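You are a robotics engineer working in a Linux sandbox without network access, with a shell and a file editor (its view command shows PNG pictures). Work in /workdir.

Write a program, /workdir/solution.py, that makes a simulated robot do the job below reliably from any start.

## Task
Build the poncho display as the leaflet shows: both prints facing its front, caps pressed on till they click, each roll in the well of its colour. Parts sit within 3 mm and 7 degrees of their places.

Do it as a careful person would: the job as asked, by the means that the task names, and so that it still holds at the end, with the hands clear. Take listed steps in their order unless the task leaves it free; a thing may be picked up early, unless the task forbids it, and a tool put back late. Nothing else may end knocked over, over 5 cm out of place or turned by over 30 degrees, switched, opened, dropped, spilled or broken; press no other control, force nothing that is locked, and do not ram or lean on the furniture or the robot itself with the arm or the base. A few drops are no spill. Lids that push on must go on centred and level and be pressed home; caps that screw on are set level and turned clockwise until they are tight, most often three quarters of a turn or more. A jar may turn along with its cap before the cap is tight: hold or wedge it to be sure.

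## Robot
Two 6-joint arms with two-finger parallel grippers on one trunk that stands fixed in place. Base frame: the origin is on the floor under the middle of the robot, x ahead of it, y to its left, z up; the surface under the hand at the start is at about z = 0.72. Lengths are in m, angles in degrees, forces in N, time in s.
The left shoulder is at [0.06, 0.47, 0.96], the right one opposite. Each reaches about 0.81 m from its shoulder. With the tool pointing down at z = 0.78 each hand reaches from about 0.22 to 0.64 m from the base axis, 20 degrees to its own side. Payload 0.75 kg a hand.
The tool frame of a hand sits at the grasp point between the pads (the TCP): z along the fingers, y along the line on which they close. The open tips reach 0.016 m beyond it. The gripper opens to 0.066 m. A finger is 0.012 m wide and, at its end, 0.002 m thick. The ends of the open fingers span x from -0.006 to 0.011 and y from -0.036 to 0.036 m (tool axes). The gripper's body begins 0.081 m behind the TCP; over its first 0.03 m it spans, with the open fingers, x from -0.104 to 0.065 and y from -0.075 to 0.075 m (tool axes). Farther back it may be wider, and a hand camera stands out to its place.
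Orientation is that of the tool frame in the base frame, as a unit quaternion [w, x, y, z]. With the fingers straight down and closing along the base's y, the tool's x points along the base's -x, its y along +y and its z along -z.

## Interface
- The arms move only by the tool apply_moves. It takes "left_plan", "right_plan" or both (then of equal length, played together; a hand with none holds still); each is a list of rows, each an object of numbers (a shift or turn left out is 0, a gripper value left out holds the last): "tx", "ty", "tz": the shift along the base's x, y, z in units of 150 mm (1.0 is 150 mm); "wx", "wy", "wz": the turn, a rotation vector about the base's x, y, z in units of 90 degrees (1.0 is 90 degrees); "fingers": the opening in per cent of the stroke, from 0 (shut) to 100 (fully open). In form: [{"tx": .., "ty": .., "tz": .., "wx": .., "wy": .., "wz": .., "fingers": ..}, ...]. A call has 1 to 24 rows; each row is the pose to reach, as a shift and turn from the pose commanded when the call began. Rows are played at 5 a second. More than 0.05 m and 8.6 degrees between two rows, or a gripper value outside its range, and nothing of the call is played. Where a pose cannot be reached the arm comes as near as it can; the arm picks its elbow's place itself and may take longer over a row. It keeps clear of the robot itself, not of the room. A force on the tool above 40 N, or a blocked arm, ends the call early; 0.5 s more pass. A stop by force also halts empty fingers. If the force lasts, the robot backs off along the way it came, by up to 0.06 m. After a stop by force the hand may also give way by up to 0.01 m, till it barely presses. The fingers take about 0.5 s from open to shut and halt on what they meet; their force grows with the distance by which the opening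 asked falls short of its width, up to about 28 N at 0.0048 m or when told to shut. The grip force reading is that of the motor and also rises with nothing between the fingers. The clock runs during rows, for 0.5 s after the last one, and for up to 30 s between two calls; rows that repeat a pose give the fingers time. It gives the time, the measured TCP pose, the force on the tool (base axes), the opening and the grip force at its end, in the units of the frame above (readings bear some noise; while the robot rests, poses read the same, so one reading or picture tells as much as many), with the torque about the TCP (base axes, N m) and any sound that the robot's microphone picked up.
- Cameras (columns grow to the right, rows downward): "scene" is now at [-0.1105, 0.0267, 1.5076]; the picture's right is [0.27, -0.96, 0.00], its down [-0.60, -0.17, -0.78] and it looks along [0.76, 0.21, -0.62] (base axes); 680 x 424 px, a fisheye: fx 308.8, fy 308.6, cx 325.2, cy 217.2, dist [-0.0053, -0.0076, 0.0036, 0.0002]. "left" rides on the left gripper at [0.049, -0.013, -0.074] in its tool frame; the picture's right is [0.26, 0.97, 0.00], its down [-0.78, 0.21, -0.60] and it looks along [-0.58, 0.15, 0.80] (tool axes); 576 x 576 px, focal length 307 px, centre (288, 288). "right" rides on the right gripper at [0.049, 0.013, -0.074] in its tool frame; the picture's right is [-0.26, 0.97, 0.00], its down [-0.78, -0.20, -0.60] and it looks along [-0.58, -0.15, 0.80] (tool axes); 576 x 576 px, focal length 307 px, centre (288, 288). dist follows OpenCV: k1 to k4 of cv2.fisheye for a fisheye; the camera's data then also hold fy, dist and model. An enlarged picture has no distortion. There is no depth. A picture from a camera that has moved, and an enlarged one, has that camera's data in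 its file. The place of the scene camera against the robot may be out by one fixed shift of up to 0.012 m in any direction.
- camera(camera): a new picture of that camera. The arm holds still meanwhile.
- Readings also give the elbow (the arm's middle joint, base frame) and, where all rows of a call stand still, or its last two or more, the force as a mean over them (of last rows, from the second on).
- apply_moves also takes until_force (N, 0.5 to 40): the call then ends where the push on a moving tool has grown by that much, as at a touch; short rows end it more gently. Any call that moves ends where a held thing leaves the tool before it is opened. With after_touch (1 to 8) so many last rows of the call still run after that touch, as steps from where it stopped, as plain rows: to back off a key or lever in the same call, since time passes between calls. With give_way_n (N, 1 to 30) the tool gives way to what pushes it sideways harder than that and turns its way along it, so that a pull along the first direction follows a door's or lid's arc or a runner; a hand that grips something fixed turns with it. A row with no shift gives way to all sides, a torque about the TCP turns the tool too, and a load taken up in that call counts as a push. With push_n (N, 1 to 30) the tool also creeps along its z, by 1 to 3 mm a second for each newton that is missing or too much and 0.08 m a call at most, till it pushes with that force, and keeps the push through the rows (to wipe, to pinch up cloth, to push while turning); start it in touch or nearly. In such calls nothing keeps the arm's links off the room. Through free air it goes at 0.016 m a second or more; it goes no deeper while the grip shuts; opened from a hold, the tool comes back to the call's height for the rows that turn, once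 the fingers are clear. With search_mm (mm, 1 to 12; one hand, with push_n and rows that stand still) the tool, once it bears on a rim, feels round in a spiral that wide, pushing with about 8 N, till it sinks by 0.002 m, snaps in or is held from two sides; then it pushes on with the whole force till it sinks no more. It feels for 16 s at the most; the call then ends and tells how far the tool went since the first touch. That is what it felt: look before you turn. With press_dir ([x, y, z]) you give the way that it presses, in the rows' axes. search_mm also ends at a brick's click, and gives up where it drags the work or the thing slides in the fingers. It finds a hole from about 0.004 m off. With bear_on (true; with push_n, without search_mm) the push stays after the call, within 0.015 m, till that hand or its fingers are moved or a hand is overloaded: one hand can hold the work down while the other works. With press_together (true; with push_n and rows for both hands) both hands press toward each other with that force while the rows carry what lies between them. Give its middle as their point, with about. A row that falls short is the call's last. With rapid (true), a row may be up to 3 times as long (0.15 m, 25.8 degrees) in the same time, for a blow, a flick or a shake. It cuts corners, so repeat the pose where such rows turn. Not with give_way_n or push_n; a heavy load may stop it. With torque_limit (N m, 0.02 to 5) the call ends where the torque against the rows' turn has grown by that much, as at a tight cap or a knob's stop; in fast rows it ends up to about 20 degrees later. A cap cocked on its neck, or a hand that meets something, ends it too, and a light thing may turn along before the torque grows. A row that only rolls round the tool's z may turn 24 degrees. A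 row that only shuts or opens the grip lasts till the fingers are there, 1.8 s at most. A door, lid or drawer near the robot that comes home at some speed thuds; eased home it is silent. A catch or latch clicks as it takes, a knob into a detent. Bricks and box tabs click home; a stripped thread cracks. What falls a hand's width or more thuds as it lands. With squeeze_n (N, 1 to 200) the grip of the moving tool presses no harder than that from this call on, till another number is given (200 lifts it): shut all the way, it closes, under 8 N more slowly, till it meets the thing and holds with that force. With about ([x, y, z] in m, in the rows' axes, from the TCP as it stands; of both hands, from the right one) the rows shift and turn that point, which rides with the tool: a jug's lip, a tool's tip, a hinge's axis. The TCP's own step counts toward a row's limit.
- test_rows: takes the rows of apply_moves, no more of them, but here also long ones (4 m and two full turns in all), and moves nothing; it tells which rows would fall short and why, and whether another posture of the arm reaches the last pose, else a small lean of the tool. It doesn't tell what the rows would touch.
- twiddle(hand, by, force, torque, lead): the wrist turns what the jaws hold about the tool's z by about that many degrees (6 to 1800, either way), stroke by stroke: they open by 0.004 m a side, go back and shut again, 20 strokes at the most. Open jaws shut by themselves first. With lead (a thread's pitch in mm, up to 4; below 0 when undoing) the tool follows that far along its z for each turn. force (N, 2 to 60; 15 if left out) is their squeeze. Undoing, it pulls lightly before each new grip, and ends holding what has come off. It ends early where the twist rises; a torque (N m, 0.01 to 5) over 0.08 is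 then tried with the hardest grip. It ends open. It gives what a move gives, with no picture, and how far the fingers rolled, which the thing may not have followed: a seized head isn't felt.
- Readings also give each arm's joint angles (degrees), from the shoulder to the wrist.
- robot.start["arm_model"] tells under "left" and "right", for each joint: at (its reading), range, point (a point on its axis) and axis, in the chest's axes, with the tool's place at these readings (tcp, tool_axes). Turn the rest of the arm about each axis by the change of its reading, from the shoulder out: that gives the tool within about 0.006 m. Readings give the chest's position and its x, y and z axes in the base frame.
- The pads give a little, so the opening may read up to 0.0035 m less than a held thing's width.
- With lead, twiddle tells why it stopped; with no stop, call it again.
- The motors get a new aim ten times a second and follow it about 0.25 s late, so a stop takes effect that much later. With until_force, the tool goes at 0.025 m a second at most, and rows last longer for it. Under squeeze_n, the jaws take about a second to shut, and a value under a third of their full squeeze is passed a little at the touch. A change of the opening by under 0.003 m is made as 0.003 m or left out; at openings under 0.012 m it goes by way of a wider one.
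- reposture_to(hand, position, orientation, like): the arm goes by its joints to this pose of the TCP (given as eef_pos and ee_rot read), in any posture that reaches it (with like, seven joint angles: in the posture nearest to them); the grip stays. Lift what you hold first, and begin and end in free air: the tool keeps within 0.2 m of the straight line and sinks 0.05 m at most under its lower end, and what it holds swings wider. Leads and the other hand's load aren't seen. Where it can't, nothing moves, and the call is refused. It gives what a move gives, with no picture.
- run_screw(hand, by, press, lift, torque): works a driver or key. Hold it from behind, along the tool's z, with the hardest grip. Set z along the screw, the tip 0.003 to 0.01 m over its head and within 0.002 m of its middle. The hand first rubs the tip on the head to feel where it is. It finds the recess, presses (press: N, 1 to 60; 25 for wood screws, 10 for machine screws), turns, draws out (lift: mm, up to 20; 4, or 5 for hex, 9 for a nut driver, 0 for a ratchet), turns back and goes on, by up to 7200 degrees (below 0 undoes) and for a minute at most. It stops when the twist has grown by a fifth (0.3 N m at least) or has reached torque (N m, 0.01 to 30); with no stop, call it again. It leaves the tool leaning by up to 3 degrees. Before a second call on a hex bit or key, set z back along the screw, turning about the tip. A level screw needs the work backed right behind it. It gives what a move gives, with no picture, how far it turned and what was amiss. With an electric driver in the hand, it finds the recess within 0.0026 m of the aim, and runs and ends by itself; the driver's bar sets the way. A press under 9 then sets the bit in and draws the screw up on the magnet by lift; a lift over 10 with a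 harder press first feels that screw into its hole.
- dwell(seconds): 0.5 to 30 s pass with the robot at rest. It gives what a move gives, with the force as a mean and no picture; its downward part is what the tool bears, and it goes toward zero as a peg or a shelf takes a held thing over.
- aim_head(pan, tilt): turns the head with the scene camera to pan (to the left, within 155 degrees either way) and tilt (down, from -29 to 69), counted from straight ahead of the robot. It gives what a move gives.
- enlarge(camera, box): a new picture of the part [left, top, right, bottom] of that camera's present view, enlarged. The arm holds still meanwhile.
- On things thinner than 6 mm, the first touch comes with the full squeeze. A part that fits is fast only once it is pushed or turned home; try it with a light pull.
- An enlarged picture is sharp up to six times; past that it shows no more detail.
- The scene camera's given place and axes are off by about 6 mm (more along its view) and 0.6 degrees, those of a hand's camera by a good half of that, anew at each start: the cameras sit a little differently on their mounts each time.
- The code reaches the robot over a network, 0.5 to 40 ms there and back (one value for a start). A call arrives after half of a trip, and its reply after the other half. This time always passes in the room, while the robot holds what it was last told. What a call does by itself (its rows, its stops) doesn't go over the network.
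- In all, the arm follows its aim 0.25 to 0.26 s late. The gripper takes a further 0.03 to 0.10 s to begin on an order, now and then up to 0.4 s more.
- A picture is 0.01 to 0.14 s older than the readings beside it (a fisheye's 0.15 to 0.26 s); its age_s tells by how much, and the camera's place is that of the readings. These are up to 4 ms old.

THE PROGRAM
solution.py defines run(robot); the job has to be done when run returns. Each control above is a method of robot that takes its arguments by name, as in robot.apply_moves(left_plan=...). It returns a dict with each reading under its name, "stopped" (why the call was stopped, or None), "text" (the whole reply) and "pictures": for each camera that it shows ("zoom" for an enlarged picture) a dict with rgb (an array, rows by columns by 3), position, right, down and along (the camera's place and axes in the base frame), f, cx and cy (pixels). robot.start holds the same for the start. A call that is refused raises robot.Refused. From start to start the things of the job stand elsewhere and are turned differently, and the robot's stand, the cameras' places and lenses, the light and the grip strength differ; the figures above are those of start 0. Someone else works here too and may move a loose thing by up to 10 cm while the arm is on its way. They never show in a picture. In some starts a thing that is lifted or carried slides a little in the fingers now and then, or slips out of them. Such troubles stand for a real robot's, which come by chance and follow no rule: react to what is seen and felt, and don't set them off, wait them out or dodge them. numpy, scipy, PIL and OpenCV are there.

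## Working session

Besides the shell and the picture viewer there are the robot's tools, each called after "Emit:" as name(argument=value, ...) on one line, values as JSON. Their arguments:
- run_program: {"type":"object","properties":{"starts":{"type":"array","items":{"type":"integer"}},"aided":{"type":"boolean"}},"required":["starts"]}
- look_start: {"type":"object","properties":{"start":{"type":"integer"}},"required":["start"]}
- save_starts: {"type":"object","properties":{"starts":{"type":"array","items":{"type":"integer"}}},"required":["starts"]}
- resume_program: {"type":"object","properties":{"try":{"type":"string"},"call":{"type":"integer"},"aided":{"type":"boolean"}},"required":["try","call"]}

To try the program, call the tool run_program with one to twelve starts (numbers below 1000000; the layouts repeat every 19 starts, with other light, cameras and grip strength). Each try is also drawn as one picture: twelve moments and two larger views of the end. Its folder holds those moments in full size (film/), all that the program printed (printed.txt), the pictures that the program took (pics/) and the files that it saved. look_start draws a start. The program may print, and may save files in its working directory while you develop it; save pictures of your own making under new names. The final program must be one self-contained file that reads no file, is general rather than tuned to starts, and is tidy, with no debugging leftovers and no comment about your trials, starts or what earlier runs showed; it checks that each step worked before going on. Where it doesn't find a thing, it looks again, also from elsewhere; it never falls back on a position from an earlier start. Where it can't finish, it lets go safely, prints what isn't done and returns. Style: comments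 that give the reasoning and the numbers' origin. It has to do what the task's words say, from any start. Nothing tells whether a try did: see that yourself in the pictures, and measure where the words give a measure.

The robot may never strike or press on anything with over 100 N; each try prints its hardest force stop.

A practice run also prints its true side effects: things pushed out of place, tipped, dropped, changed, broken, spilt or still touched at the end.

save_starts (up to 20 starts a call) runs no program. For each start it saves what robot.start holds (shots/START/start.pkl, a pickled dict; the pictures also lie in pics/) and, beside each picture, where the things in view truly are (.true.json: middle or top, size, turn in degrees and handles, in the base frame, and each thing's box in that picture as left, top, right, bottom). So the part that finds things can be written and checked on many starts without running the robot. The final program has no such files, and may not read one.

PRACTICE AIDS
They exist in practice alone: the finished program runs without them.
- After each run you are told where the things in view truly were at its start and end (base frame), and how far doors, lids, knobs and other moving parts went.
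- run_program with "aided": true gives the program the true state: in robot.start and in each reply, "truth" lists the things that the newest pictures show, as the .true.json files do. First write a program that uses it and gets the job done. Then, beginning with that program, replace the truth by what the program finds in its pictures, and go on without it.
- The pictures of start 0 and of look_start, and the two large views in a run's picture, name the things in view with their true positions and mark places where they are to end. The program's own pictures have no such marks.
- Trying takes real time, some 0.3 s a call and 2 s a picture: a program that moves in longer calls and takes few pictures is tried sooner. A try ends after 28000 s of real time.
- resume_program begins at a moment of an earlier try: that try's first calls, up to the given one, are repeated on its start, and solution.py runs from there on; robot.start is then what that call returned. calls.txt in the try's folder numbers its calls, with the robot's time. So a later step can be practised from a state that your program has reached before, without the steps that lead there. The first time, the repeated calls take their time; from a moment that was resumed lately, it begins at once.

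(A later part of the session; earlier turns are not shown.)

```bash
cd /workdir; cat src/f_scene.py; cat src/h_handling.py
```

```text
# --------------------------------------------------------------------------------- looking

# A part that rests on the board: anywhere on it, but at its height and level.
RESTING = np.diag(np.r_[0.05, 0.05, 0.3 * MM, 0.3 * DEG, 0.3 * DEG, 20 * DEG] ** 2)
# How far from the truth a search leaves a part; it tells nothing about height and tilt.
ROUGHLY = spread((3, 3, 1000), (90, 90, 4))
TABLE = lattice((0.24, 0.70), both(0.52), (TABLE_TOP, 0.82))


def in_axes_of(frame, doubt):
    """A covariance given in the base's axes, in a frame's own."""
    turned = adjoint(pose(frame[:3, :3].T, np.zeros(3)))
    return turned @ doubt @ turned.T


class Scene:
    """The robot and the parts as far as they are known, and the ways to look at them."""

    def __init__(self, robot):
        self.robot, self.belief = robot, Belief()
        self.arms = [Arm(robot, self.belief, hand) for hand in SIDE]
        self.board, self.plinth, self.sign, self.strip = (Part(self.belief, *spec) for spec in (
            ('board', BOARD, 'grey'), ('plinth', PLINTH, 'teal'), ('sign', SIGN, 'cream'), ('strip', STRIP, 'ochre')))
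        self.posts = [Part(self.belief, 'post', POST, 'wood') for _ in range(2)]
        self.caps = [Part(self.belief, 'cap', CAP, 'ochre') for _ in range(2)]
        self.rolls = [Part(self.belief, colour + ' roll', ROLL, colour) for colour in ROLL_COLOURS]
        self.parts = [self.plinth, self.sign, *self.rolls, self.strip, *self.posts, *self.caps]
        self.stands, self.lens, self.eye = [], None, None

    def aim_head(self):
        """The head stays where this puts it, so that its camera's error is one fixed pose."""
        self.robot.aim_head(pan=0, tilt=50)
        self.lens = self.robot.camera(camera='scene')['pictures']['scene']
        # 6 mm and 0.6 degrees at each start, and a fixed shift of up to 12 mm.
        self.eye = Frame(self.belief, camera_pose(self.lens), spread(8, 0.6))

    def view(self, points, arm=None):
        """A picture from the head, or from a hand, enlarged to take in these points."""
        eye, lens = (arm.eye, arm.lens) if arm else (self.eye, self.lens)
        seen = carry(inverse(eye.world()), points)
        if arm:
            pixels = seen[:, :2] / np.maximum(seen[:, 2:], 0.005)
        else:
            radius = np.hypot(seen[:, 0], seen[:, 1])
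            angle = np.arctan2(radius, seen[:, 2])
            pixels = seen[:, :2] * (angle * np.polyval(np.r_[lens['dist'][::-1], 1], angle ** 2) / radius)[:, None]
        size = np.array(lens['rgb'].shape[1::-1])
        pixels = np.clip(pixels * lens['f'] + (lens['cx'], lens['cy']), 0, size)
        # Enlarging shows more only up to six times.
        side = np.clip(np.ptp(pixels, axis=0).max() * 1.1 + 8, size[0] / (3.5 if arm else 6), size[1])
        corner = np.clip((pixels.min(0) + pixels.max(0) - side) / 2, 0, size - side).astype(int)
        reply = self.robot.enlarge(camera=arm.hand if arm else 'scene',
                                   box=[*corner.tolist(), *(corner + int(side)).tolist()])
        return View(reply['pictures']['zoom'], eye)

    def fixtures(self):
        return [solid.at(self.board.world()) for solid in self.stands]

    def over_board(self, points, beyond=0.0):
        return (np.abs(carry(inverse(self.board.world()), points)[:, :2]) < np.add((0.42, 0.17), beyond)).all(1)

    def covers(self, view, part):
        """All that may hide a part in a view, in the camera's frame, each with a safe margin."""
        covers = [(solid, 0.5 * MM) for other in self.parts if other.known and other is not part
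                  for solid in other.solids()]
        # A stand that is not known yet may hide the foot of the part in it.
        own = [solid.at(part.world()) for solid in part.shape.stand if not self.stands]
        covers += [(solid, 1 * MM) for solid in self.fixtures() + own] + [(TRUNK[0], 5 * MM)]
        for arm in self.arms:
            covers += [(solid, 2.5 * MM) for solid in arm.solids()[:2 if view.eye is arm.eye else None]]
        camera = inverse(view.eye.world())
        return [(solid.at(camera), margin) for solid, margin in covers]

    def fit(self, view, part, doubt=None):
        if doubt is None:
            doubt = self.belief.doubt(part, view.eye) + spread(0.2, 0.1)
        return match(view, part.shape, inverse(view.eye.world()) @ part.world(), doubt, self.covers(view, part))

    def in_sight(self, view, part):
        """How many edge samples of a part a view should show."""
        relative = inverse(view.eye.world()) @ part.world()
        return len(visible_edges(view, part.shape, relative, self.covers(view, part)))

    def observe(self, view, part, doubt=None):
        """Fits a part in a view and learns from it. None means that the view cannot tell."""
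        found = self.fit(view, part, doubt)
        if found.count < min(0.15 * len(part.shape.creases) + 12, 45):
            return None
        if found.share >= part.shape.sure:
            self.belief.fuse(part, view.eye, found)
        return found.share >= part.shape.sure

    def balanced(self, view):
        """The view with its colours set against the board, or against where a board can be."""
        frame = self.board.world() if self.board.known else shift(0.44, 0, BOARD_TOP) @ turn_z(90)
        points = carry(frame, lattice(np.linspace(-0.38, 0.38, 77), np.linspace(-0.14, 0.14, 29), [0]))
        view.balance(view.pixels(carry(inverse(view.eye.world()), points)))
        return view

    def free_of_others(self, view, part):
        """The pixels that no other known part accounts for."""
        mask, camera = np.ones(view.rgb.shape[:2], np.uint8), inverse(view.eye.world())
        for other in self.parts:
            if other.known and other is not part and other is not self.plinth:
                points = carry(camera, other.corners())
                if (points[:, 2] > 0.02).all():
                    cv2.fillConvexPoly(mask, cv2.convexHull(view.pixels(points).round().astype(np.int32)), 0)
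        return mask

    def colour_share(self, view, part):
        points = carry(inverse(view.eye.world()) @ part.world(), part.shape.coloured)
        shown = view.shows(points)
        for solid, margin in self.covers(view, part):
            shown &= ~solid.hides(np.zeros(3), points, margin)
        return view.read(view.likeness(part.colour), view.pixels(points[shown])).mean() if shown.any() else 0.0

    def shows_print(self, view, part):
        """Whether the face of a plate that a view shows is printed; its back is plain."""
        long, high = np.ptp(part.shape.solids[0].corners, axis=0)[[0, 2]]
        relative = inverse(view.eye.world()) @ part.world()
        face = np.sign(inverse(relative)[1, 3])
        points = carry(relative, lattice(np.linspace(-0.42, 0.42, 80) * long, [0.0025 * face],
                                         np.linspace(0.48, 0.85, 16) * high))
        shown = view.shows(points)
        for solid, margin in self.covers(view, part):
            shown &= ~solid.hides(np.zeros(3), points, margin)
        values = view.read(view.smooth, view.pixels(points[shown]))
        if len(values) < 200:
            return None, face
        # Letters are dark on a lighter ground; the strip's ground is ochre, its back pale.
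        dark, light = np.percentile(values.sum(1), (5, 70))
        return dark < 0.7 * light or np.median((values / view.grey).min(1) / (values / view.grey).max(1)) < 0.5, face

    def try_pose(self, view, part, frame):
        """How well a part fits a view near a pose that a search gave."""
        part.put(self.belief, frame, in_axes_of(frame, RESTING))
        doubts = self.belief.doubt(part, view.eye), in_axes_of(frame, ROUGHLY)
        return self.fit(view, part, np.linalg.inv(sum(np.linalg.inv(doubt) for doubt in doubts)))

    def find(self, part, wide, rests, allowed, arm=None):
        """Searches a wide view for a part, and checks each candidate in a close one."""
        shape, middle = part.shape, part.shape.coloured.mean(0, keepdims=True)
        likeness = wide.likeness(part.colour) * self.free_of_others(wide, part)
        for rough in distinct(candidates(wide, shape, likeness, rests, allowed), middle, 0.02, 3):
            corners = carry(rough, np.vstack([solid.corners for solid in shape.solids]))
            view = self.view((corners[:, None] + lattice(*[both(0.012)] * 3)).reshape(-1, 3), arm)
            view.grey = wide.grey
            frames = candidates(view, shape, view.likeness(part.colour) * self.free_of_others(view, part), rests,
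                                lambda points: np.linalg.norm(points - carry(rough, middle), axis=1) < 0.03)
            # Only the fine fit tells which way a post's groove or the plinth's slot faces.
            frames = distinct(frames, shape.coloured, 0.004, 4 if shape in (POST, PLINTH, BOARD) else 2)
            tried = [self.try_pose(view, part, frame) for frame in frames]
            found = max(tried, key=lambda each: each.share * each.count ** 0.2, default=None)
            if found and found.share >= shape.sure + 0.1:
                frame = view.eye.world() @ found.relative
                part.put(self.belief, frame, RESTING)
                if self.colour_share(view, part) > 0.4:
                    if shape in (SIGN, STRIP):
                        printed, face = self.shows_print(view, part)
                        frame = frame @ turn_z(180 * (printed == (face > 0)))
                    self.belief.fuse(part, view.eye, self.try_pose(view, part, settled(frame, rests)))
                    return True
        part.known = False
        return False


def settled(frame, rests):
    """A pose brought to the height and tilt of the way to rest that is most like it."""
    rest = rests[np.argmax(rests[:, 2, :3] @ frame[2, :3] - 10 * np.abs(rests[:, 2, 3] - frame[2, 3]))]
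    return shift(*frame[:2, 3]) @ turn_z(yaw_of(frame @ inverse(rest))) @ shift(*-rest[:2, 3]) @ rest


def ways_to_stand(shape):
    """The poses over the base's origin in which a shape stands upright, finely enough to find it."""
    angles = {BOARD: np.arange(70, 111, 1.5), PLINTH: np.arange(0, 360, 3), SIGN: np.arange(0, 180, 2),
              STRIP: np.arange(0, 180, 3), POST: np.arange(0, 360, 15)}.get(shape, np.zeros(1))
    return shift(z=BOARD_TOP + PLINTH_HIGH * (shape is PLINTH)) @ turn_z(angles)


# -------------------------------------------------------------------------------- handling

# In the tool's frame: the jaws centre and align a part, but not along their pads.
GRIPPED = spread((2.5, 0.8, 2.5), (1.2, 3, 1.2))
# In the base's axes: a part that stands free may have been nudged since it was last seen.
NUDGED = spread((2, 2, 0), (0.5, 0.5, 1.5))
# Likewise for a part that has just been let go, and may have stopped short of its seat.
LEFT_ALONE = spread((1.5, 1.5, 5), (1.5, 1.5, 2.5))
NEARBY = lattice(both(0.02), both(0.02), both(0.012))


class Missing(Trouble):
    """A part is not where it was believed to be."""


class Handler:
    """Finds the parts, learns the arms' errors, and takes, carries and leaves parts."""

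    def __init__(self, robot):
        self.scene = Scene(robot)
        self.belief, self.planner = self.scene.belief, Planner(self.scene)

    def held_by(self, arm):
        return next((part for part in self.scene.parts if part.parent is arm.tool), None)

    def travel(self, arm, joints, opening=None, alone=True):
        """Takes an arm through free air, as a rule with the other one out of the way."""
        for other in self.scene.arms:
            if other is not arm and alone:
                self.park(other)
        part = self.held_by(arm)
        path = self.planner.route(arm, joints, max(arm.width, opening or 0), part)
        stopped = arm.follow(path, opening=opening)
        if stopped:
            raise Trouble(f'on the way: {stopped}')

    def park(self, arm):
        if np.abs(arm.joints.true() - PARKED).max() > 5 * DEG:
            self.travel(arm, PARKED, alone=False)

    def survey(self):
        scene = self.scene
        for arm in scene.arms:
            arm.reset(PARKED)
        scene.aim_head()
        if not scene.find(scene.board, scene.balanced(scene.view(TABLE)), ways_to_stand(BOARD),
                          lambda points: np.hypot(points[:, 0] - 0.45, points[:, 1]) < 0.25):
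            raise Trouble('the board is not in view')
        wide = scene.balanced(scene.view(scene.board.corners()))
        for part in scene.parts:
            if not scene.find(part, wide, ways_to_stand(part.shape), scene.over_board):
                print('not found', part.name)
        self.note_stands()

    def note_stands(self):
        board = inverse(self.scene.board.world())
        self.scene.stands = [solid.at(board @ part.world()) for part in self.scene.parts if part.known
                             for solid in part.shape.stand]

    def calibrate(self, arm, looks=5):
        """Learns an arm's joint offsets from views of the plinth, each where it knows least."""
        scene, plinth = self.scene, self.scene.plinth
        aim = plinth.world()[:3, 3] + (0, 0.05 * SIDE[arm.hand], 0)
        turns = np.array([attitude(-SIDE[arm.hand] * heading, lean, rolled) for heading in range(-40, 141, 20)
                          for lean in (-15, 5, 25, 45, 65) for rolled in (False, True)])
        eyes = turns @ arm.eye.local
        # The aim lies a little above the picture's middle, where the fingers don't hide it.
        sights = unit(eyes[:, :3, 2] - 0.25 * eyes[:, :3, 1])
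        tools = np.vstack([shift(*(aim - away * sights - eyes[:, :3, 3]).T) @ turns for away in (0.24, 0.31)])
        joints, span = joints_for(arm.hand, tools)
        # Until then the tool may be 3 cm from where it is believed to be.
        obstacles = [(solid, bonus - 0.02) for solid, bonus in self.planner.obstacles()]
        usable_ = (strain(joints, span) < 1.5) & (np.tile(sights[:, 2], 2) < -0.55) & (tools[:, 2, 3] > 0.9)
        joints = joints[usable_][arm_gaps(arm.hand, joints[usable_], STROKE, obstacles) > 0.009]
        seen = []
        for _ in range(looks + 3):
            if len(seen) == looks or not len(joints):
                break
            novelty = np.min([np.linalg.norm(np.minimum(np.abs(joints - other), 1.0), axis=1) for other in seen]
                             or [np.zeros(len(joints))], 0)
            best = np.argmax(novelty - 0.25 * np.abs(joints - arm.joints.true()).max(1))
            self.travel(arm, joints[best])
            if scene.observe(scene.view(plinth.corners(), arm), plinth):
                seen.append(joints[best])
            joints = np.delete(joints, best, 0)
        if len(seen) < 3:
            raise Trouble(f'the {arm.hand} camera does not find the plinth')

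    def look(self, arm, places, parts):
        """Looks at some places from the hand and from the head; tells which parts were confirmed."""
        points = (np.atleast_2d(places)[:, None] + NEARBY).reshape(-1, 3)
        views, seen = [self.scene.view(points, arm), self.scene.view(points)], {}
        for part in parts:
            # The view that shows more of the part goes first, as it is less easily misled.
            views.sort(key=lambda view: -self.scene.in_sight(view, part))
            seen[part] = any([self.scene.observe(view, part) for view in views])
        return seen

    def take(self, arm, part, grip):
        """Looks at a part from close by, grips it and lifts it clear."""
        shape = part.shape
        self.travel(arm, arm.joints_for(part.world() @ grip @ shift(z=-BACK)), shape.opening)
        self.belief.loosen(part, in_axes_of(part.world(), NUDGED))
        if not self.look(arm, part.corners(), [part])[part]:
            raise Missing(f'the {part.name} is no longer there')
        target, resting, berth = part.world() @ grip, part.world(), self.planner.origin(part)
        arm.glide([target @ shift(z=-0.6 * BACK), target])
        arm.grip(0)
        if not -0.0045 < arm.width - shape.width < 0.003:
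            arm.grip(shape.opening)
            arm.glide([target @ shift(z=-BACK)])
            raise Missing(f'the jaws shut to {arm.width / MM:.0f} mm on the {part.name}')
        self.hold(arm, part, resting)
        arm.glide([shift(z=berth.clear - resting[2, 3]) @ arm.tool.world()], 0.25, free=False)

    def hold(self, arm, part, frame):
        """Makes a part ride on the tool, centred between the jaws."""
        local = inverse(arm.tool.world()) @ frame
        grip = inverse(local)[:3, 3] * ((1, 0, 1) if part.shape in (SIGN, STRIP) else (0, 0, 1))
        local = shift(y=-carry(local, grip[None])[0, 1]) @ local
        into = adjoint(inverse(local))
        part.put(self.belief, arm.tool.world() @ local, into @ GRIPPED @ into.T, arm.tool)

    def measure(self, part, targets=(), places=None):
        """Measures a held part anew, as it may have slid, and in the same pictures what it goes into."""
        arm, into = self.holder(part), adjoint(inverse(part.local))
        places = part.corners() if places is None else np.vstack([part.corners(), places])
        for slide in (0.3, 1, 4):
            if arm.width < part.shape.width - 0.0045:
                break
            self.belief.loosen(part, slide ** 2 * into @ GRIPPED @ into.T)
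            seen = self.look(arm, places, [part, *targets])
            if seen[part]:
                for target in targets:
                    if not seen[target]:
                        raise Missing(f'the {target.name} is no longer there')
                return
        raise Missing(f'the {part.name} has left the fingers')

    def holder(self, part):
        return next((arm for arm in self.scene.arms if part.parent is arm.tool), None)

    def move_part(self, part, frames, speed=0.3, **options):
        return self.holder(part).glide(frames @ inverse(part.local), speed, **options)

    def carry_to(self, part, berth):
        """Carries a part to above the seat of a berth that suits its grip best, and gives that seat."""
        arm, grip = self.holder(part), inverse(part.local)
        costs = self.planner.costs(arm, part, berth, grip[None])[:, 0]
        if np.isinf(costs.min()):
            raise Trouble(f'the {part.name} is held so that it cannot be put in place')
        self.travel(arm, arm.joints_for(berth.lifted()[costs.argmin()] @ grip))
        return berth.seats[costs.argmin()]

    def let_go(self, part, seat, parent=None):
        """Opens the jaws, draws the hand back along the fingers and looks whether the part stays."""
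        arm = self.holder(part)
        part.put(self.belief, seat, in_axes_of(seat, LEFT_ALONE), parent)
        arm.grip(part.shape.opening)
        arm.glide([arm.tool.world() @ shift(z=-BACK)], free=False)
        if not self.look(arm, part.corners(), [part] if parent is None else [parent, part])[part]:
            raise Missing(f'the {part.name} did not stay where it was put')

    def lower(self, part, seat):
        """Stands a held part down on a level place."""
        in_plinth = seat[2, 3] > BOARD_TOP + 0.005
        self.measure(part, [self.scene.plinth] * bool(in_plinth), seat[None, :3, 3])
        self.move_part(part, [shift(z=0.008) @ seat, shift(z=-0.002) @ seat], 0.2, free=False)

    def slide_grip(self, part, grip):
        """Moves the jaws along a plate that stands on its edge; ajar, they keep it from falling."""
        arm, frame = self.holder(part), part.world()
        arm.grip(part.shape.width + 0.005)
        arm.glide([frame @ grip], 0.35)
        arm.grip(0)
        self.hold(arm, part, frame)
        self.move_part(part, [shift(z=0.03) @ part.world()], 0.25, free=False)

    def bring(self, part, goal):
        """Brings a part to above a goal by as many grips as that takes, and gives the seat to use."""
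        for _ in range(4):
            leg = self.planner.leg(part, goal, self.holder(part))
            if np.isinf(leg.cost):
                raise Trouble(f'no hand can bring the {part.name} to its place')
            if not self.holder(part):
                self.take(leg.arm, part, leg.grip)
                self.measure(part)
            seat = self.carry_to(part, leg.berth)
            if leg.berth is goal:
                return seat
            self.lower(part, seat)
            if leg.berth.kind == 'shift':
                self.slide_grip(part, leg.next_grip)
                self.measure(part)
            else:
                self.let_go(part, seat)
        raise Trouble(f'no grip on the {part.name} serves')

    def slide_plinth(self, goal):
        """Draws the plinth over the board with fingertips in its wells; it is too heavy to lift."""
        plinth, hooks, tools = self.scene.plinth, self.planner.hooks(goal), {}
        if len(hooks) == 1:
            # One hand alone cannot steer it, so it only brings it within the other's reach.
            goal = between(plinth.world(), goal, min(1, 0.05 / apart(plinth.world(), goal)[0]))
        for arm, (well, hook) in hooks.items():
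            self.travel(arm, arm.joints_for(shift(*(plinth.world() @ well)[:3, 3]) @ hook @ shift(z=-BACK)), 0,
                        alone=not tools)
            self.belief.loosen(plinth, in_axes_of(plinth.world(), NUDGED))
            if not self.look(arm, carry(plinth.world() @ well, lattice(both(0.06), both(0.06), [0])), [plinth])[plinth]:
                raise Missing('the plinth is no longer there')
            tools[arm] = shift(*(plinth.world() @ well)[:3, 3]) @ hook
            arm.glide([tools[arm]], 0.3)
        # The fingers have play in the wells, so a first pull ends up to a centimetre short.
        for _ in range(3):
            way = max(apart(plinth.world() @ well, goal @ well)[0] for well, _ in hooks.values())
            if way > 0.005:
                tools = self.pull(tools, {arm: well for arm, (well, _) in hooks.items()}, goal, way)
        for arm in hooks:
            arm.ease_off()
        for arm in hooks:
            arm.glide([arm.tool.world() @ shift(z=-BACK)], 0.3, free=False)
        self.find_slid_plinth(plinth.world())

    def pull(self, tools, wells, goal, way):
        """The hands advance by turns, a centimetre at a time, and pull harder while they lag."""
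        start, share, lag = self.scene.plinth.world(), 0.0, 0.0
        for _ in range(int(way / 0.01) + 10):
            share = min(1.0, share + 0.01 / way * (lag < 0.012))
            frame = between(start, goal, share)
            aims = {arm: shift(*((frame - start) @ well)[:3, 3]) @ tools[arm] for arm, well in wells.items()}
            lag = max([arm.insist(aim) for arm, aim in aims.items()])
            if share == 1 and lag < 0.003:
                break
        self.find_slid_plinth(frame)
        return aims

    def find_slid_plinth(self, frame):
        plinth = self.scene.plinth
        plinth.put(self.belief, frame, in_axes_of(frame, spread((9, 9, 0.3), (0.2, 0.2, 3.5))))
        if not self.scene.observe(self.scene.view(plinth.corners()), plinth):
            raise Missing('the plinth did not follow the hands')
```

```bash
cd /workdir; cat src/g_plan.py
```

```text
# -------------------------------------------------------------------------------- planning

BACK = 0.05     # from this far back along the fingers a part is looked at and approached
FAR = 0.03      # gaps beyond this do not matter
FINGER_SKIN = FINGER.skin(0.012)
HOUSING_SKIN = np.vstack([solid.skin(step) for solid, step in zip(HOUSING, (0.016, 0.016, 0.018, 0.035))])
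FOREARM_AXIS = lattice([0], [0], np.linspace(0.05, 0.3, 7))


def gaps(frames, points, obstacles):
    """The least gap between points that ride on each of some frames and (solid, bonus) obstacles."""
    result = np.full(len(frames), FAR)
    hull = lattice(*np.c_[points.min(0), points.max(0)])
    boxes = carry(frames, hull)
    low, high = boxes.min(1) - FAR, boxes.max(1) + FAR
    points = np.c_[points, np.ones(len(points))].T.astype(np.float32)
    for solid, bonus in obstacles:
        near = np.flatnonzero((result > -0.004) & (low < solid.corners.max(0)).all(1)
                              & (high > solid.corners.min(0)).all(1))
        for some in np.array_split(near, len(near) // 300 + 1):
            planes = np.swapaxes(solid.planes @ frames[some], 0, 1).astype(np.float32)
            gap = (planes.reshape(-1, 4) @ points).reshape(len(planes), len(some), points.shape[1]).max(0).min(1)
            result[some] = np.minimum(result[some], gap + bonus)
    return result


def hand_gaps(tools, opening, obstacles):
    finger = FINGER_SKIN + (0, opening / 2, 0)
    return np.minimum(gaps(tools, np.vstack([finger, finger * (1, -1, 1)]), obstacles),
                      gaps(tools, HOUSING_SKIN, obstacles))


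def arm_gaps(hand, joints, opening, obstacles, load=None):
    frames = links(hand, joints)
    forearm = gaps(frames[3], FOREARM_AXIS, [(solid, bonus - 0.04) for solid, bonus in obstacles])
    result = np.minimum(hand_gaps(frames[5], opening, obstacles), forearm)
    return result if load is None else np.minimum(result, gaps(frames[5], load, obstacles))


def beyond(value, limit, scale):
    return np.maximum((value - limit) / scale, 0) ** 2


def strain(joints, span):
    """How ill a posture serves: stretched, near a joint's stop, or with a straight wrist."""
    slack = np.minimum(joints - LOWEST, HIGHEST - joints)
    bend, slack = joints[..., 4], np.minimum(np.delete(slack, 4, -1).min(-1), HIGHEST[4] - joints[..., 4])
    cost = beyond(span, 0.54, 0.03) + beyond(-bend, -35 * DEG, 12 * DEG) + beyond(-slack, -22 * DEG, 12 * DEG)
    return np.where((span < 0.594) & (bend > 14 * DEG) & (slack > 6 * DEG), cost, np.inf)


def tightness(gap):
    return np.where(gap > 0.003, beyond(-gap, -0.014, 0.005), np.inf)


def post_grips():
    # Low grips give the foot less lever against the fingers.
    return [(shift(z=height) @ attitude(heading, lean, rolled), 8 * (height - 0.05) + 0.2 * rolled)
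            for height in (0.05, 0.07, 0.09, 0.11, 0.13, 0.145) for heading in (0, 90, 180, 270)
            for lean in (25, 37, 49, 60, 72) for rolled in (False, True)]


def roll_grips():
    return [(shift(z=height) @ attitude(0, lean, rolled), 10 * (height - 0.06) + 0.2 * rolled)
            for height in (0.062, 0.075, 0.087) for lean in (0, 15, 28, 40, 52, 64, 76) for rolled in (False, True)]


def cap_grips():
    # The last 16 mm of the pads lie on the cap's short wall, the fingertips 2.5 mm over its foot.
    return [(shift(z=0.0025 + 0.008 * np.cos(lean * DEG) + 0.0085 * np.sin(lean * DEG))
             @ attitude(0, lean, rolled) @ shift(-0.0025, 0, 0.008 - TIP), (lean / 25) ** 2 + 0.2 * rolled)
            for lean in (0, 10, 20, 30, 40, 50) for rolled in (False, True)]


def plate_grips(height, places):
    # Off its middle a plate's weight twists it in the fingers.
    return [(shift(x, 0, height) @ attitude(heading, lean), (x / 0.06) ** 2 + (lean / 70) ** 2)
            for x in places for heading in (0, 180) for lean in np.arange(-66, 67, 11)]


def usable(shape, grips):
    """The grips (tool poses in the part's frame) that keep the gripper's body off the part."""
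    tools, costs = (np.array(column) for column in zip(*grips))
    clear = gaps(tools, HOUSING_SKIN, [(solid, 0) for solid in shape.solids]) > 0.008
    return tools[clear], costs[clear]


GRIPS = {shape: usable(shape, grips) for shape, grips in (
    (POST, post_grips()), (ROLL, roll_grips()), (CAP, cap_grips()),
    (SIGN, plate_grips(0.120, np.linspace(-0.09, 0.09, 9))), (STRIP, plate_grips(0.033, np.linspace(-0.08, 0.08, 7))))}
SKINS = {shape: np.vstack([solid.skin(0.012) for solid in shape.solids]) for shape in GRIPS}
PLINTH_SKIN = PLINTH.solids[0].skin(0.015)
# Here both shoulders are 0.6 m away, which leaves a hand free to lean any way it has to.
HANDY = np.array([0.43, 0.0])
ALL_ROUND = turn_z(np.arange(0, 360, 15))


@dataclass
class Berth:
    """Where a part is taken from or left: poses of which any will do, each with a cost."""
    seats: np.ndarray
    clear: float                    # the height of the part's origin at which it is free
    costs: np.ndarray = 0.0
    kind: str = 'home'              # or 'rest', to let go of it, or 'shift', to slide the grip

    def __post_init__(self):
        self.costs = self.costs + np.zeros(len(self.seats))

    def lifted(self):
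        return shift(z=np.maximum(self.clear - self.seats[:, 2, 3], 0)) @ self.seats


@dataclass
class Leg:
    """One carry: which arm takes a part by which grip, and where to."""
    cost: float
    arm: Arm = None
    grip: np.ndarray = None
    berth: Berth = None
    next_grip: np.ndarray = None


class Planner:
    def __init__(self, scene):
        self.scene = scene

    def obstacles(self, arm=None, but=None):
        """(solid, bonus) pairs; heights are known so well that level tops may be passed closely."""
        scene, board = self.scene, self.scene.board.world()
        middle = shift(*board[:3, 3]) @ turn_z(wrapped(yaw_of(board) - 90, 180))
        # The leaflet leans backward on the table behind the board.
        leaflet = Solid.around([(x, y, z) for x, z in ((0.215, 0), (0.26, 0.27), (0.5, 0.27), (0.5, 0))
                                for y in both(0.3)]).at(middle)
        fixed = TRUNK + scene.fixtures() + [leaflet]
        for other in scene.arms:
            fixed += other.solids() if arm and other is not arm else []
        result = [(block(both(1), both(1), (0.5, TABLE_TOP)), 0.007), (scene.board.solids()[0], 0.009)]
        return result + [(solid, 0.003 * (part is scene.plinth)) for part in scene.parts
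                         if part.known and part is not but for solid in part.solids()] + [(s, 0) for s in fixed]

    def costs(self, arm, part, berth, grips):
        """For each seat and grip, the cost of standing there, backing off and lifting the part."""
        seated = berth.seats[:, None] @ grips
        stages = np.stack([seated, seated @ shift(z=-BACK), berth.lifted()[:, None] @ grips])
        joints, span = joints_for(arm.hand, stages)
        cost = strain(joints, span).max(0)
        cost[(np.abs(joints[1:] - joints[0]) > 50 * DEG).any((0, -1))] = np.inf
        obstacles, gap = self.obstacles(but=part), np.full(cost.shape, FAR)
        for stage in joints:
            open_ = np.isfinite(cost) & (gap > 0.003)
            if open_.any():
                gap[open_] = np.minimum(gap[open_], arm_gaps(arm.hand, stage[open_], part.shape.opening, obstacles))
        return cost + tightness(gap) + berth.costs[:, None]

    def spots(self, part, turns, count):
        """Free places on the board for a part, the handiest for both arms first."""
        board = self.scene.board.world()
        places = carry(board, lattice(np.arange(-0.39, 0.391, 0.015), np.arange(-0.15, 0.151, 0.015), [0]))
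        places = places[np.argsort(np.hypot(places[:, 0] - 0.06, np.abs(places[:, 1]) + 0.47))]
        obstacles, found = self.obstacles(but=part)[2:], []
        free = gaps(shift(*places.T), SKINS[part.shape], obstacles) > 0.018
        for place in places[free]:
            if len(found) < count and all(np.linalg.norm(place - b.seats[0, :3, 3]) > 0.05 for b in found):
                found.append(Berth(shift(*place) @ turns, BOARD_TOP + 0.025, kind='rest'))
        return found

    def rests(self, part):
        """Where a part can wait for another grip. A well keeps a post from falling over."""
        scene = self.scene
        if part.shape is not POST:
            return self.spots(part, ALL_ROUND, 5)
        top = scene.plinth.world()
        wells = [Berth(top @ shift(*well) @ ALL_ROUND, top[2, 3] + 0.015, kind='rest') for well in WELLS]
        return wells[1:5]

    def shifts(self, part):
        """Where a plate can stand on its edge, loose between the jaws, while the hand moves along it."""
        board = self.scene.board.world()
        places = shift(*carry(board, lattice(np.arange(-0.36, 0.361, 0.06), np.arange(-0.15, 0.151, 0.05), [0])).T)
        seats = (places[:, None] @ turn_z(np.arange(0, 360, 30))).reshape(-1, 4, 4)
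        feet = carry(inverse(board) @ seats, part.shape.solids[0].corners)
        seats = seats[(np.abs(feet[..., :2]) < (0.41, 0.16)).all((1, 2))]
        seats = seats[gaps(seats, SKINS[part.shape], self.obstacles(but=part)[2:]) > 0.015]
        return Berth(seats[::len(seats) // 60 + 1], BOARD_TOP + 0.03, kind='shift')

    def origin(self, part):
        """The berth that a part lies in now; it is lifted until it is clear of all around it."""
        frame, lifts = part.world(), np.arange(0.03, 0.2, 0.005)
        clear = gaps(shift(z=lifts) @ frame, SKINS[part.shape], self.obstacles(but=part)) > 0.011
        return Berth(frame @ (ALL_ROUND if part.shape.outline else np.eye(4)[None]),
                     frame[2, 3] + lifts[clear.argmax()])

    def plinth_place(self):
        """The free place, square with the board, in which both arms reach the plinth best."""
        scene, now = self.scene, self.scene.plinth.world()
        board = scene.board.world()
        upright = shift(z=now[2, 3] - board[2, 3]) @ turn_z(180 * round((yaw_of(now) - yaw_of(board)) / 180))
        places = board @ shift(*lattice(np.arange(-0.15, 0.151, 0.005), np.arange(-0.095, 0.096, 0.005), [0]).T) @ upright
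        loose = [solid for part in scene.parts[1:] if part.known and part.parent is None for solid in part.solids()]
        obstacles = [(solid, 0) for solid in loose + scene.fixtures()]
        free = gaps(places, PLINTH_SKIN, obstacles) > 0.013
        if scene.strip.parent is None:
            # The gripper's body, 75 mm to each side, has to get at the strip once the sign is up.
            signs = places @ shift(y=SOCKETS[0][1])
            free &= np.abs((inverse(signs) @ scene.strip.world())[:, 1, 3]) > 0.088
        margin = min(gaps(now[None], PLINTH_SKIN, obstacles)[0], 0.006) - 0.002
        for place in sorted(places[free], key=lambda place: np.linalg.norm((place[:2, 3] - HANDY) * (1, 0.7))):
            if gaps(between(now, place, np.linspace(0, 1, 12)), PLINTH_SKIN, obstacles).min() > margin:
                return place
        return now

    def hook(self, arm, start, end):
        """The tool with shut fingers in a well, turned so that it can follow the well; or None."""
        leans = np.array(list(itertools.product(range(0, 360, 15), (10, 22, 34, 44), (0, 1))))
        # The pads' middle crosses the rim in the well's middle, with the tips 13 mm below it.
        hooks = attitude(*leans.T) @ shift(-0.0025, 0, 0.013 / np.cos(leans[:, 1] * DEG) - TIP)
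        joints, span = joints_for(arm.hand, np.array([shift(*start) @ hooks, shift(*end) @ hooks,
                                                      shift(*start) @ hooks @ shift(z=-BACK)]))
        costs = (leans[:, 1] / 30) ** 2 + 0.2 * leans[:, 2] + strain(joints, span).max(0) + tightness(
            arm_gaps(arm.hand, joints[0], 0, self.obstacles(but=self.scene.plinth)))
        return hooks[costs.argmin()] if np.isfinite(costs.min()) else None

    def hooks(self, goal):
        """For each hand its end well and its hook; where one cannot reach, a middle well for the other."""
        (left, right), now = self.scene.arms, self.scene.plinth.world()
        wells = sorted((shift(x, y) for x, y, _ in WELLS), key=lambda well: -(now @ well)[1, 3])
        for choice in ({left: 0, right: 5}, {right: 2}, {left: 3}, {right: 3}, {left: 2}):
            hooks = {arm: (wells[k], self.hook(arm, (now @ wells[k])[:3, 3], (goal @ wells[k])[:3, 3]))
                     for arm, k in choice.items()}
            if all(hook is not None for _, hook in hooks.values()):
                return hooks
        raise Trouble('no hand reaches the plinth')

    def leg(self, part, goal, holder=None):
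        """The first carry of the best way to bring a part to its goal."""
        scene, (grips, liking) = self.scene, GRIPS[part.shape]
        origin, takes, leaves, best = self.origin(part), [], [], Leg(np.inf)
        for arm in scene.arms:
            if holder is None:
                table = self.costs(arm, part, origin, grips) + liking
                takes.append((arm, grips, table.min(0), inverse(part.world()) @ origin.seats[table.argmin(0)] @ grips))
            elif holder is arm:
                takes.append((arm, inverse(part.local)[None], np.zeros(1), inverse(part.local)[None]))
            cost = self.costs(arm, part, goal, grips).min(0) + liking
            leaves.append((arm, grips[np.isfinite(cost)], cost[np.isfinite(cost)]))
        takes = [(arm, *[column[np.isfinite(columns[1])] for column in columns])
                 for arm, *columns in takes if np.isfinite(columns[1]).any()]
        for arm, firsts, cost, actual in takes:
            cost = cost + self.costs(arm, part, goal, firsts).min(0)
            if cost.min() < best.cost:
                best = Leg(cost.min(), arm, actual[cost.argmin()], goal)
        # A second grip takes time and is a risk of its own: it has to save this much strain.
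        extra = 4.0
        if best.cost < extra + min(cost.min(initial=np.inf) for _, _, cost in leaves):
            return best
        for berth in [self.shifts(part)] if part.shape in (SIGN, STRIP) else self.rests(part):
            onward = [(other, seconds, self.costs(other, part, berth, seconds) + cost)
                      for other, seconds, cost in leaves if len(seconds) and len(berth.seats)]
            for arm, firsts, cost, actual in takes if onward else []:
                there = self.costs(arm, part, berth, firsts) + cost
                for other, seconds, table in onward:
                    if berth.kind == 'shift':
                        total = there[:, :, None] + table[:, None] + self.slide_costs(arm, other, berth, firsts, seconds)
                        seat, first, second = np.unravel_index(total.argmin(), total.shape)
                        total = total[seat, first, second]
                    else:
                        total = there.min(1) + (table.min() if part.shape.outline else table.min(1))
                        seat = total.argmin()
                        total, first, second = total[seat], there[seat].argmin(), table[seat].argmin()
                    if total + extra < best.cost:
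                        seats = berth.seats if part.shape.outline else berth.seats[[seat]]
                        best = Leg(total + extra, arm, actual[first], Berth(seats, berth.clear, kind=berth.kind),
                                   seconds[second])
        return best

    @staticmethod
    def slide_costs(arm, other, berth, firsts, seconds):
        """A grip slides along a plate only if it stays the same hand's and the wrist need not flip."""
        before, after = (joints_for(arm.hand, berth.seats[:, None] @ grips)[0] for grips in (firsts, seconds))
        same_side = (arm is other) & (firsts[:, None, 1, 1] * seconds[:, 1, 1] > 0)
        travel = np.abs(before[:, :, None] - after[:, None]).max(-1)
        return np.where(same_side & (travel < 120 * DEG), travel, np.inf)

    def route(self, arm, goal, opening, part=None):
        """A joint path to a goal, by way of raised and drawn-in poses where things are in the way."""
        hand, ends = arm.hand, np.array([arm.joints.true(), goal])
        load = None if part is None else carry(part.local, SKINS[part.shape])
        obstacles, nodes = self.obstacles(arm, part), [*ends, PARKED]
        for tool in tool_at(hand, ends):
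            inward = unit((shoulder(hand) - tool[:3, 3]) * (1, 1, 0))
            moves = [rise * np.array([0, 0, 1]) + pull * inward for rise in (0.04, 0.1, 0.17, 0.25) for pull in (0, 0.07, 0.16)]
            joints, span = joints_for(hand, shift(*np.transpose(moves)) @ tool)
            nodes += list(joints[np.isfinite(strain(joints, span))])
        for end in ends:
            nodes += [np.r_[end[0], np.radians([lift, 105]), wrist]
                      for lift in (-30, -10) for wrist in (end[3:], ends.mean(0)[3:], (0, 95 * DEG, end[5]))]
        nodes = np.array(nodes)
        room = arm_gaps(hand, nodes, opening, obstacles, load)
        # The arm strays up to a centimetre from its path; its ends may lie closer than that.
        for margin in (0.022, 0.014, 0.008):
            keep = (room >= margin) | (np.arange(len(nodes)) < 2)
            points, checked = nodes[keep], set()
            lengths = np.abs((points[:, None] - points) * (2, 2, 1.5, 1, 1, 0.8)).max(-1) + 0.15
            while True:
                distances, previous = dijkstra(lengths, indices=1, return_predecessors=True)
                if np.isinf(distances[0]):
                    break
                chain = [0]
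                while chain[-1] != 1:
                    chain.append(previous[chain[-1]])
                unchecked = [pair for pair in itertools.pairwise(chain) if pair not in checked]
                if not unchecked:
                    return points[chain[1:]]
                a, b = unchecked[0]
                samples = resampled(hand, points[[a, b]], lambda total: np.linspace(0, total, int(3 * total) + 3))
                tools = tool_at(hand, samples)[:, :3, 3]
                need = np.min([np.full(len(samples), margin)] + [
                    gap - 0.002 + 0.15 * np.linalg.norm(tools - tool[:3, 3], axis=1)
                    for gap, tool in zip(room[:2], tool_at(hand, ends))], 0)
                if (arm_gaps(hand, samples, opening, obstacles, load) >= need).all():
                    checked.add((a, b))
                else:
                    lengths[a, b] = lengths[b, a] = 0
        raise Trouble(f'the {hand} arm has no free way')
```

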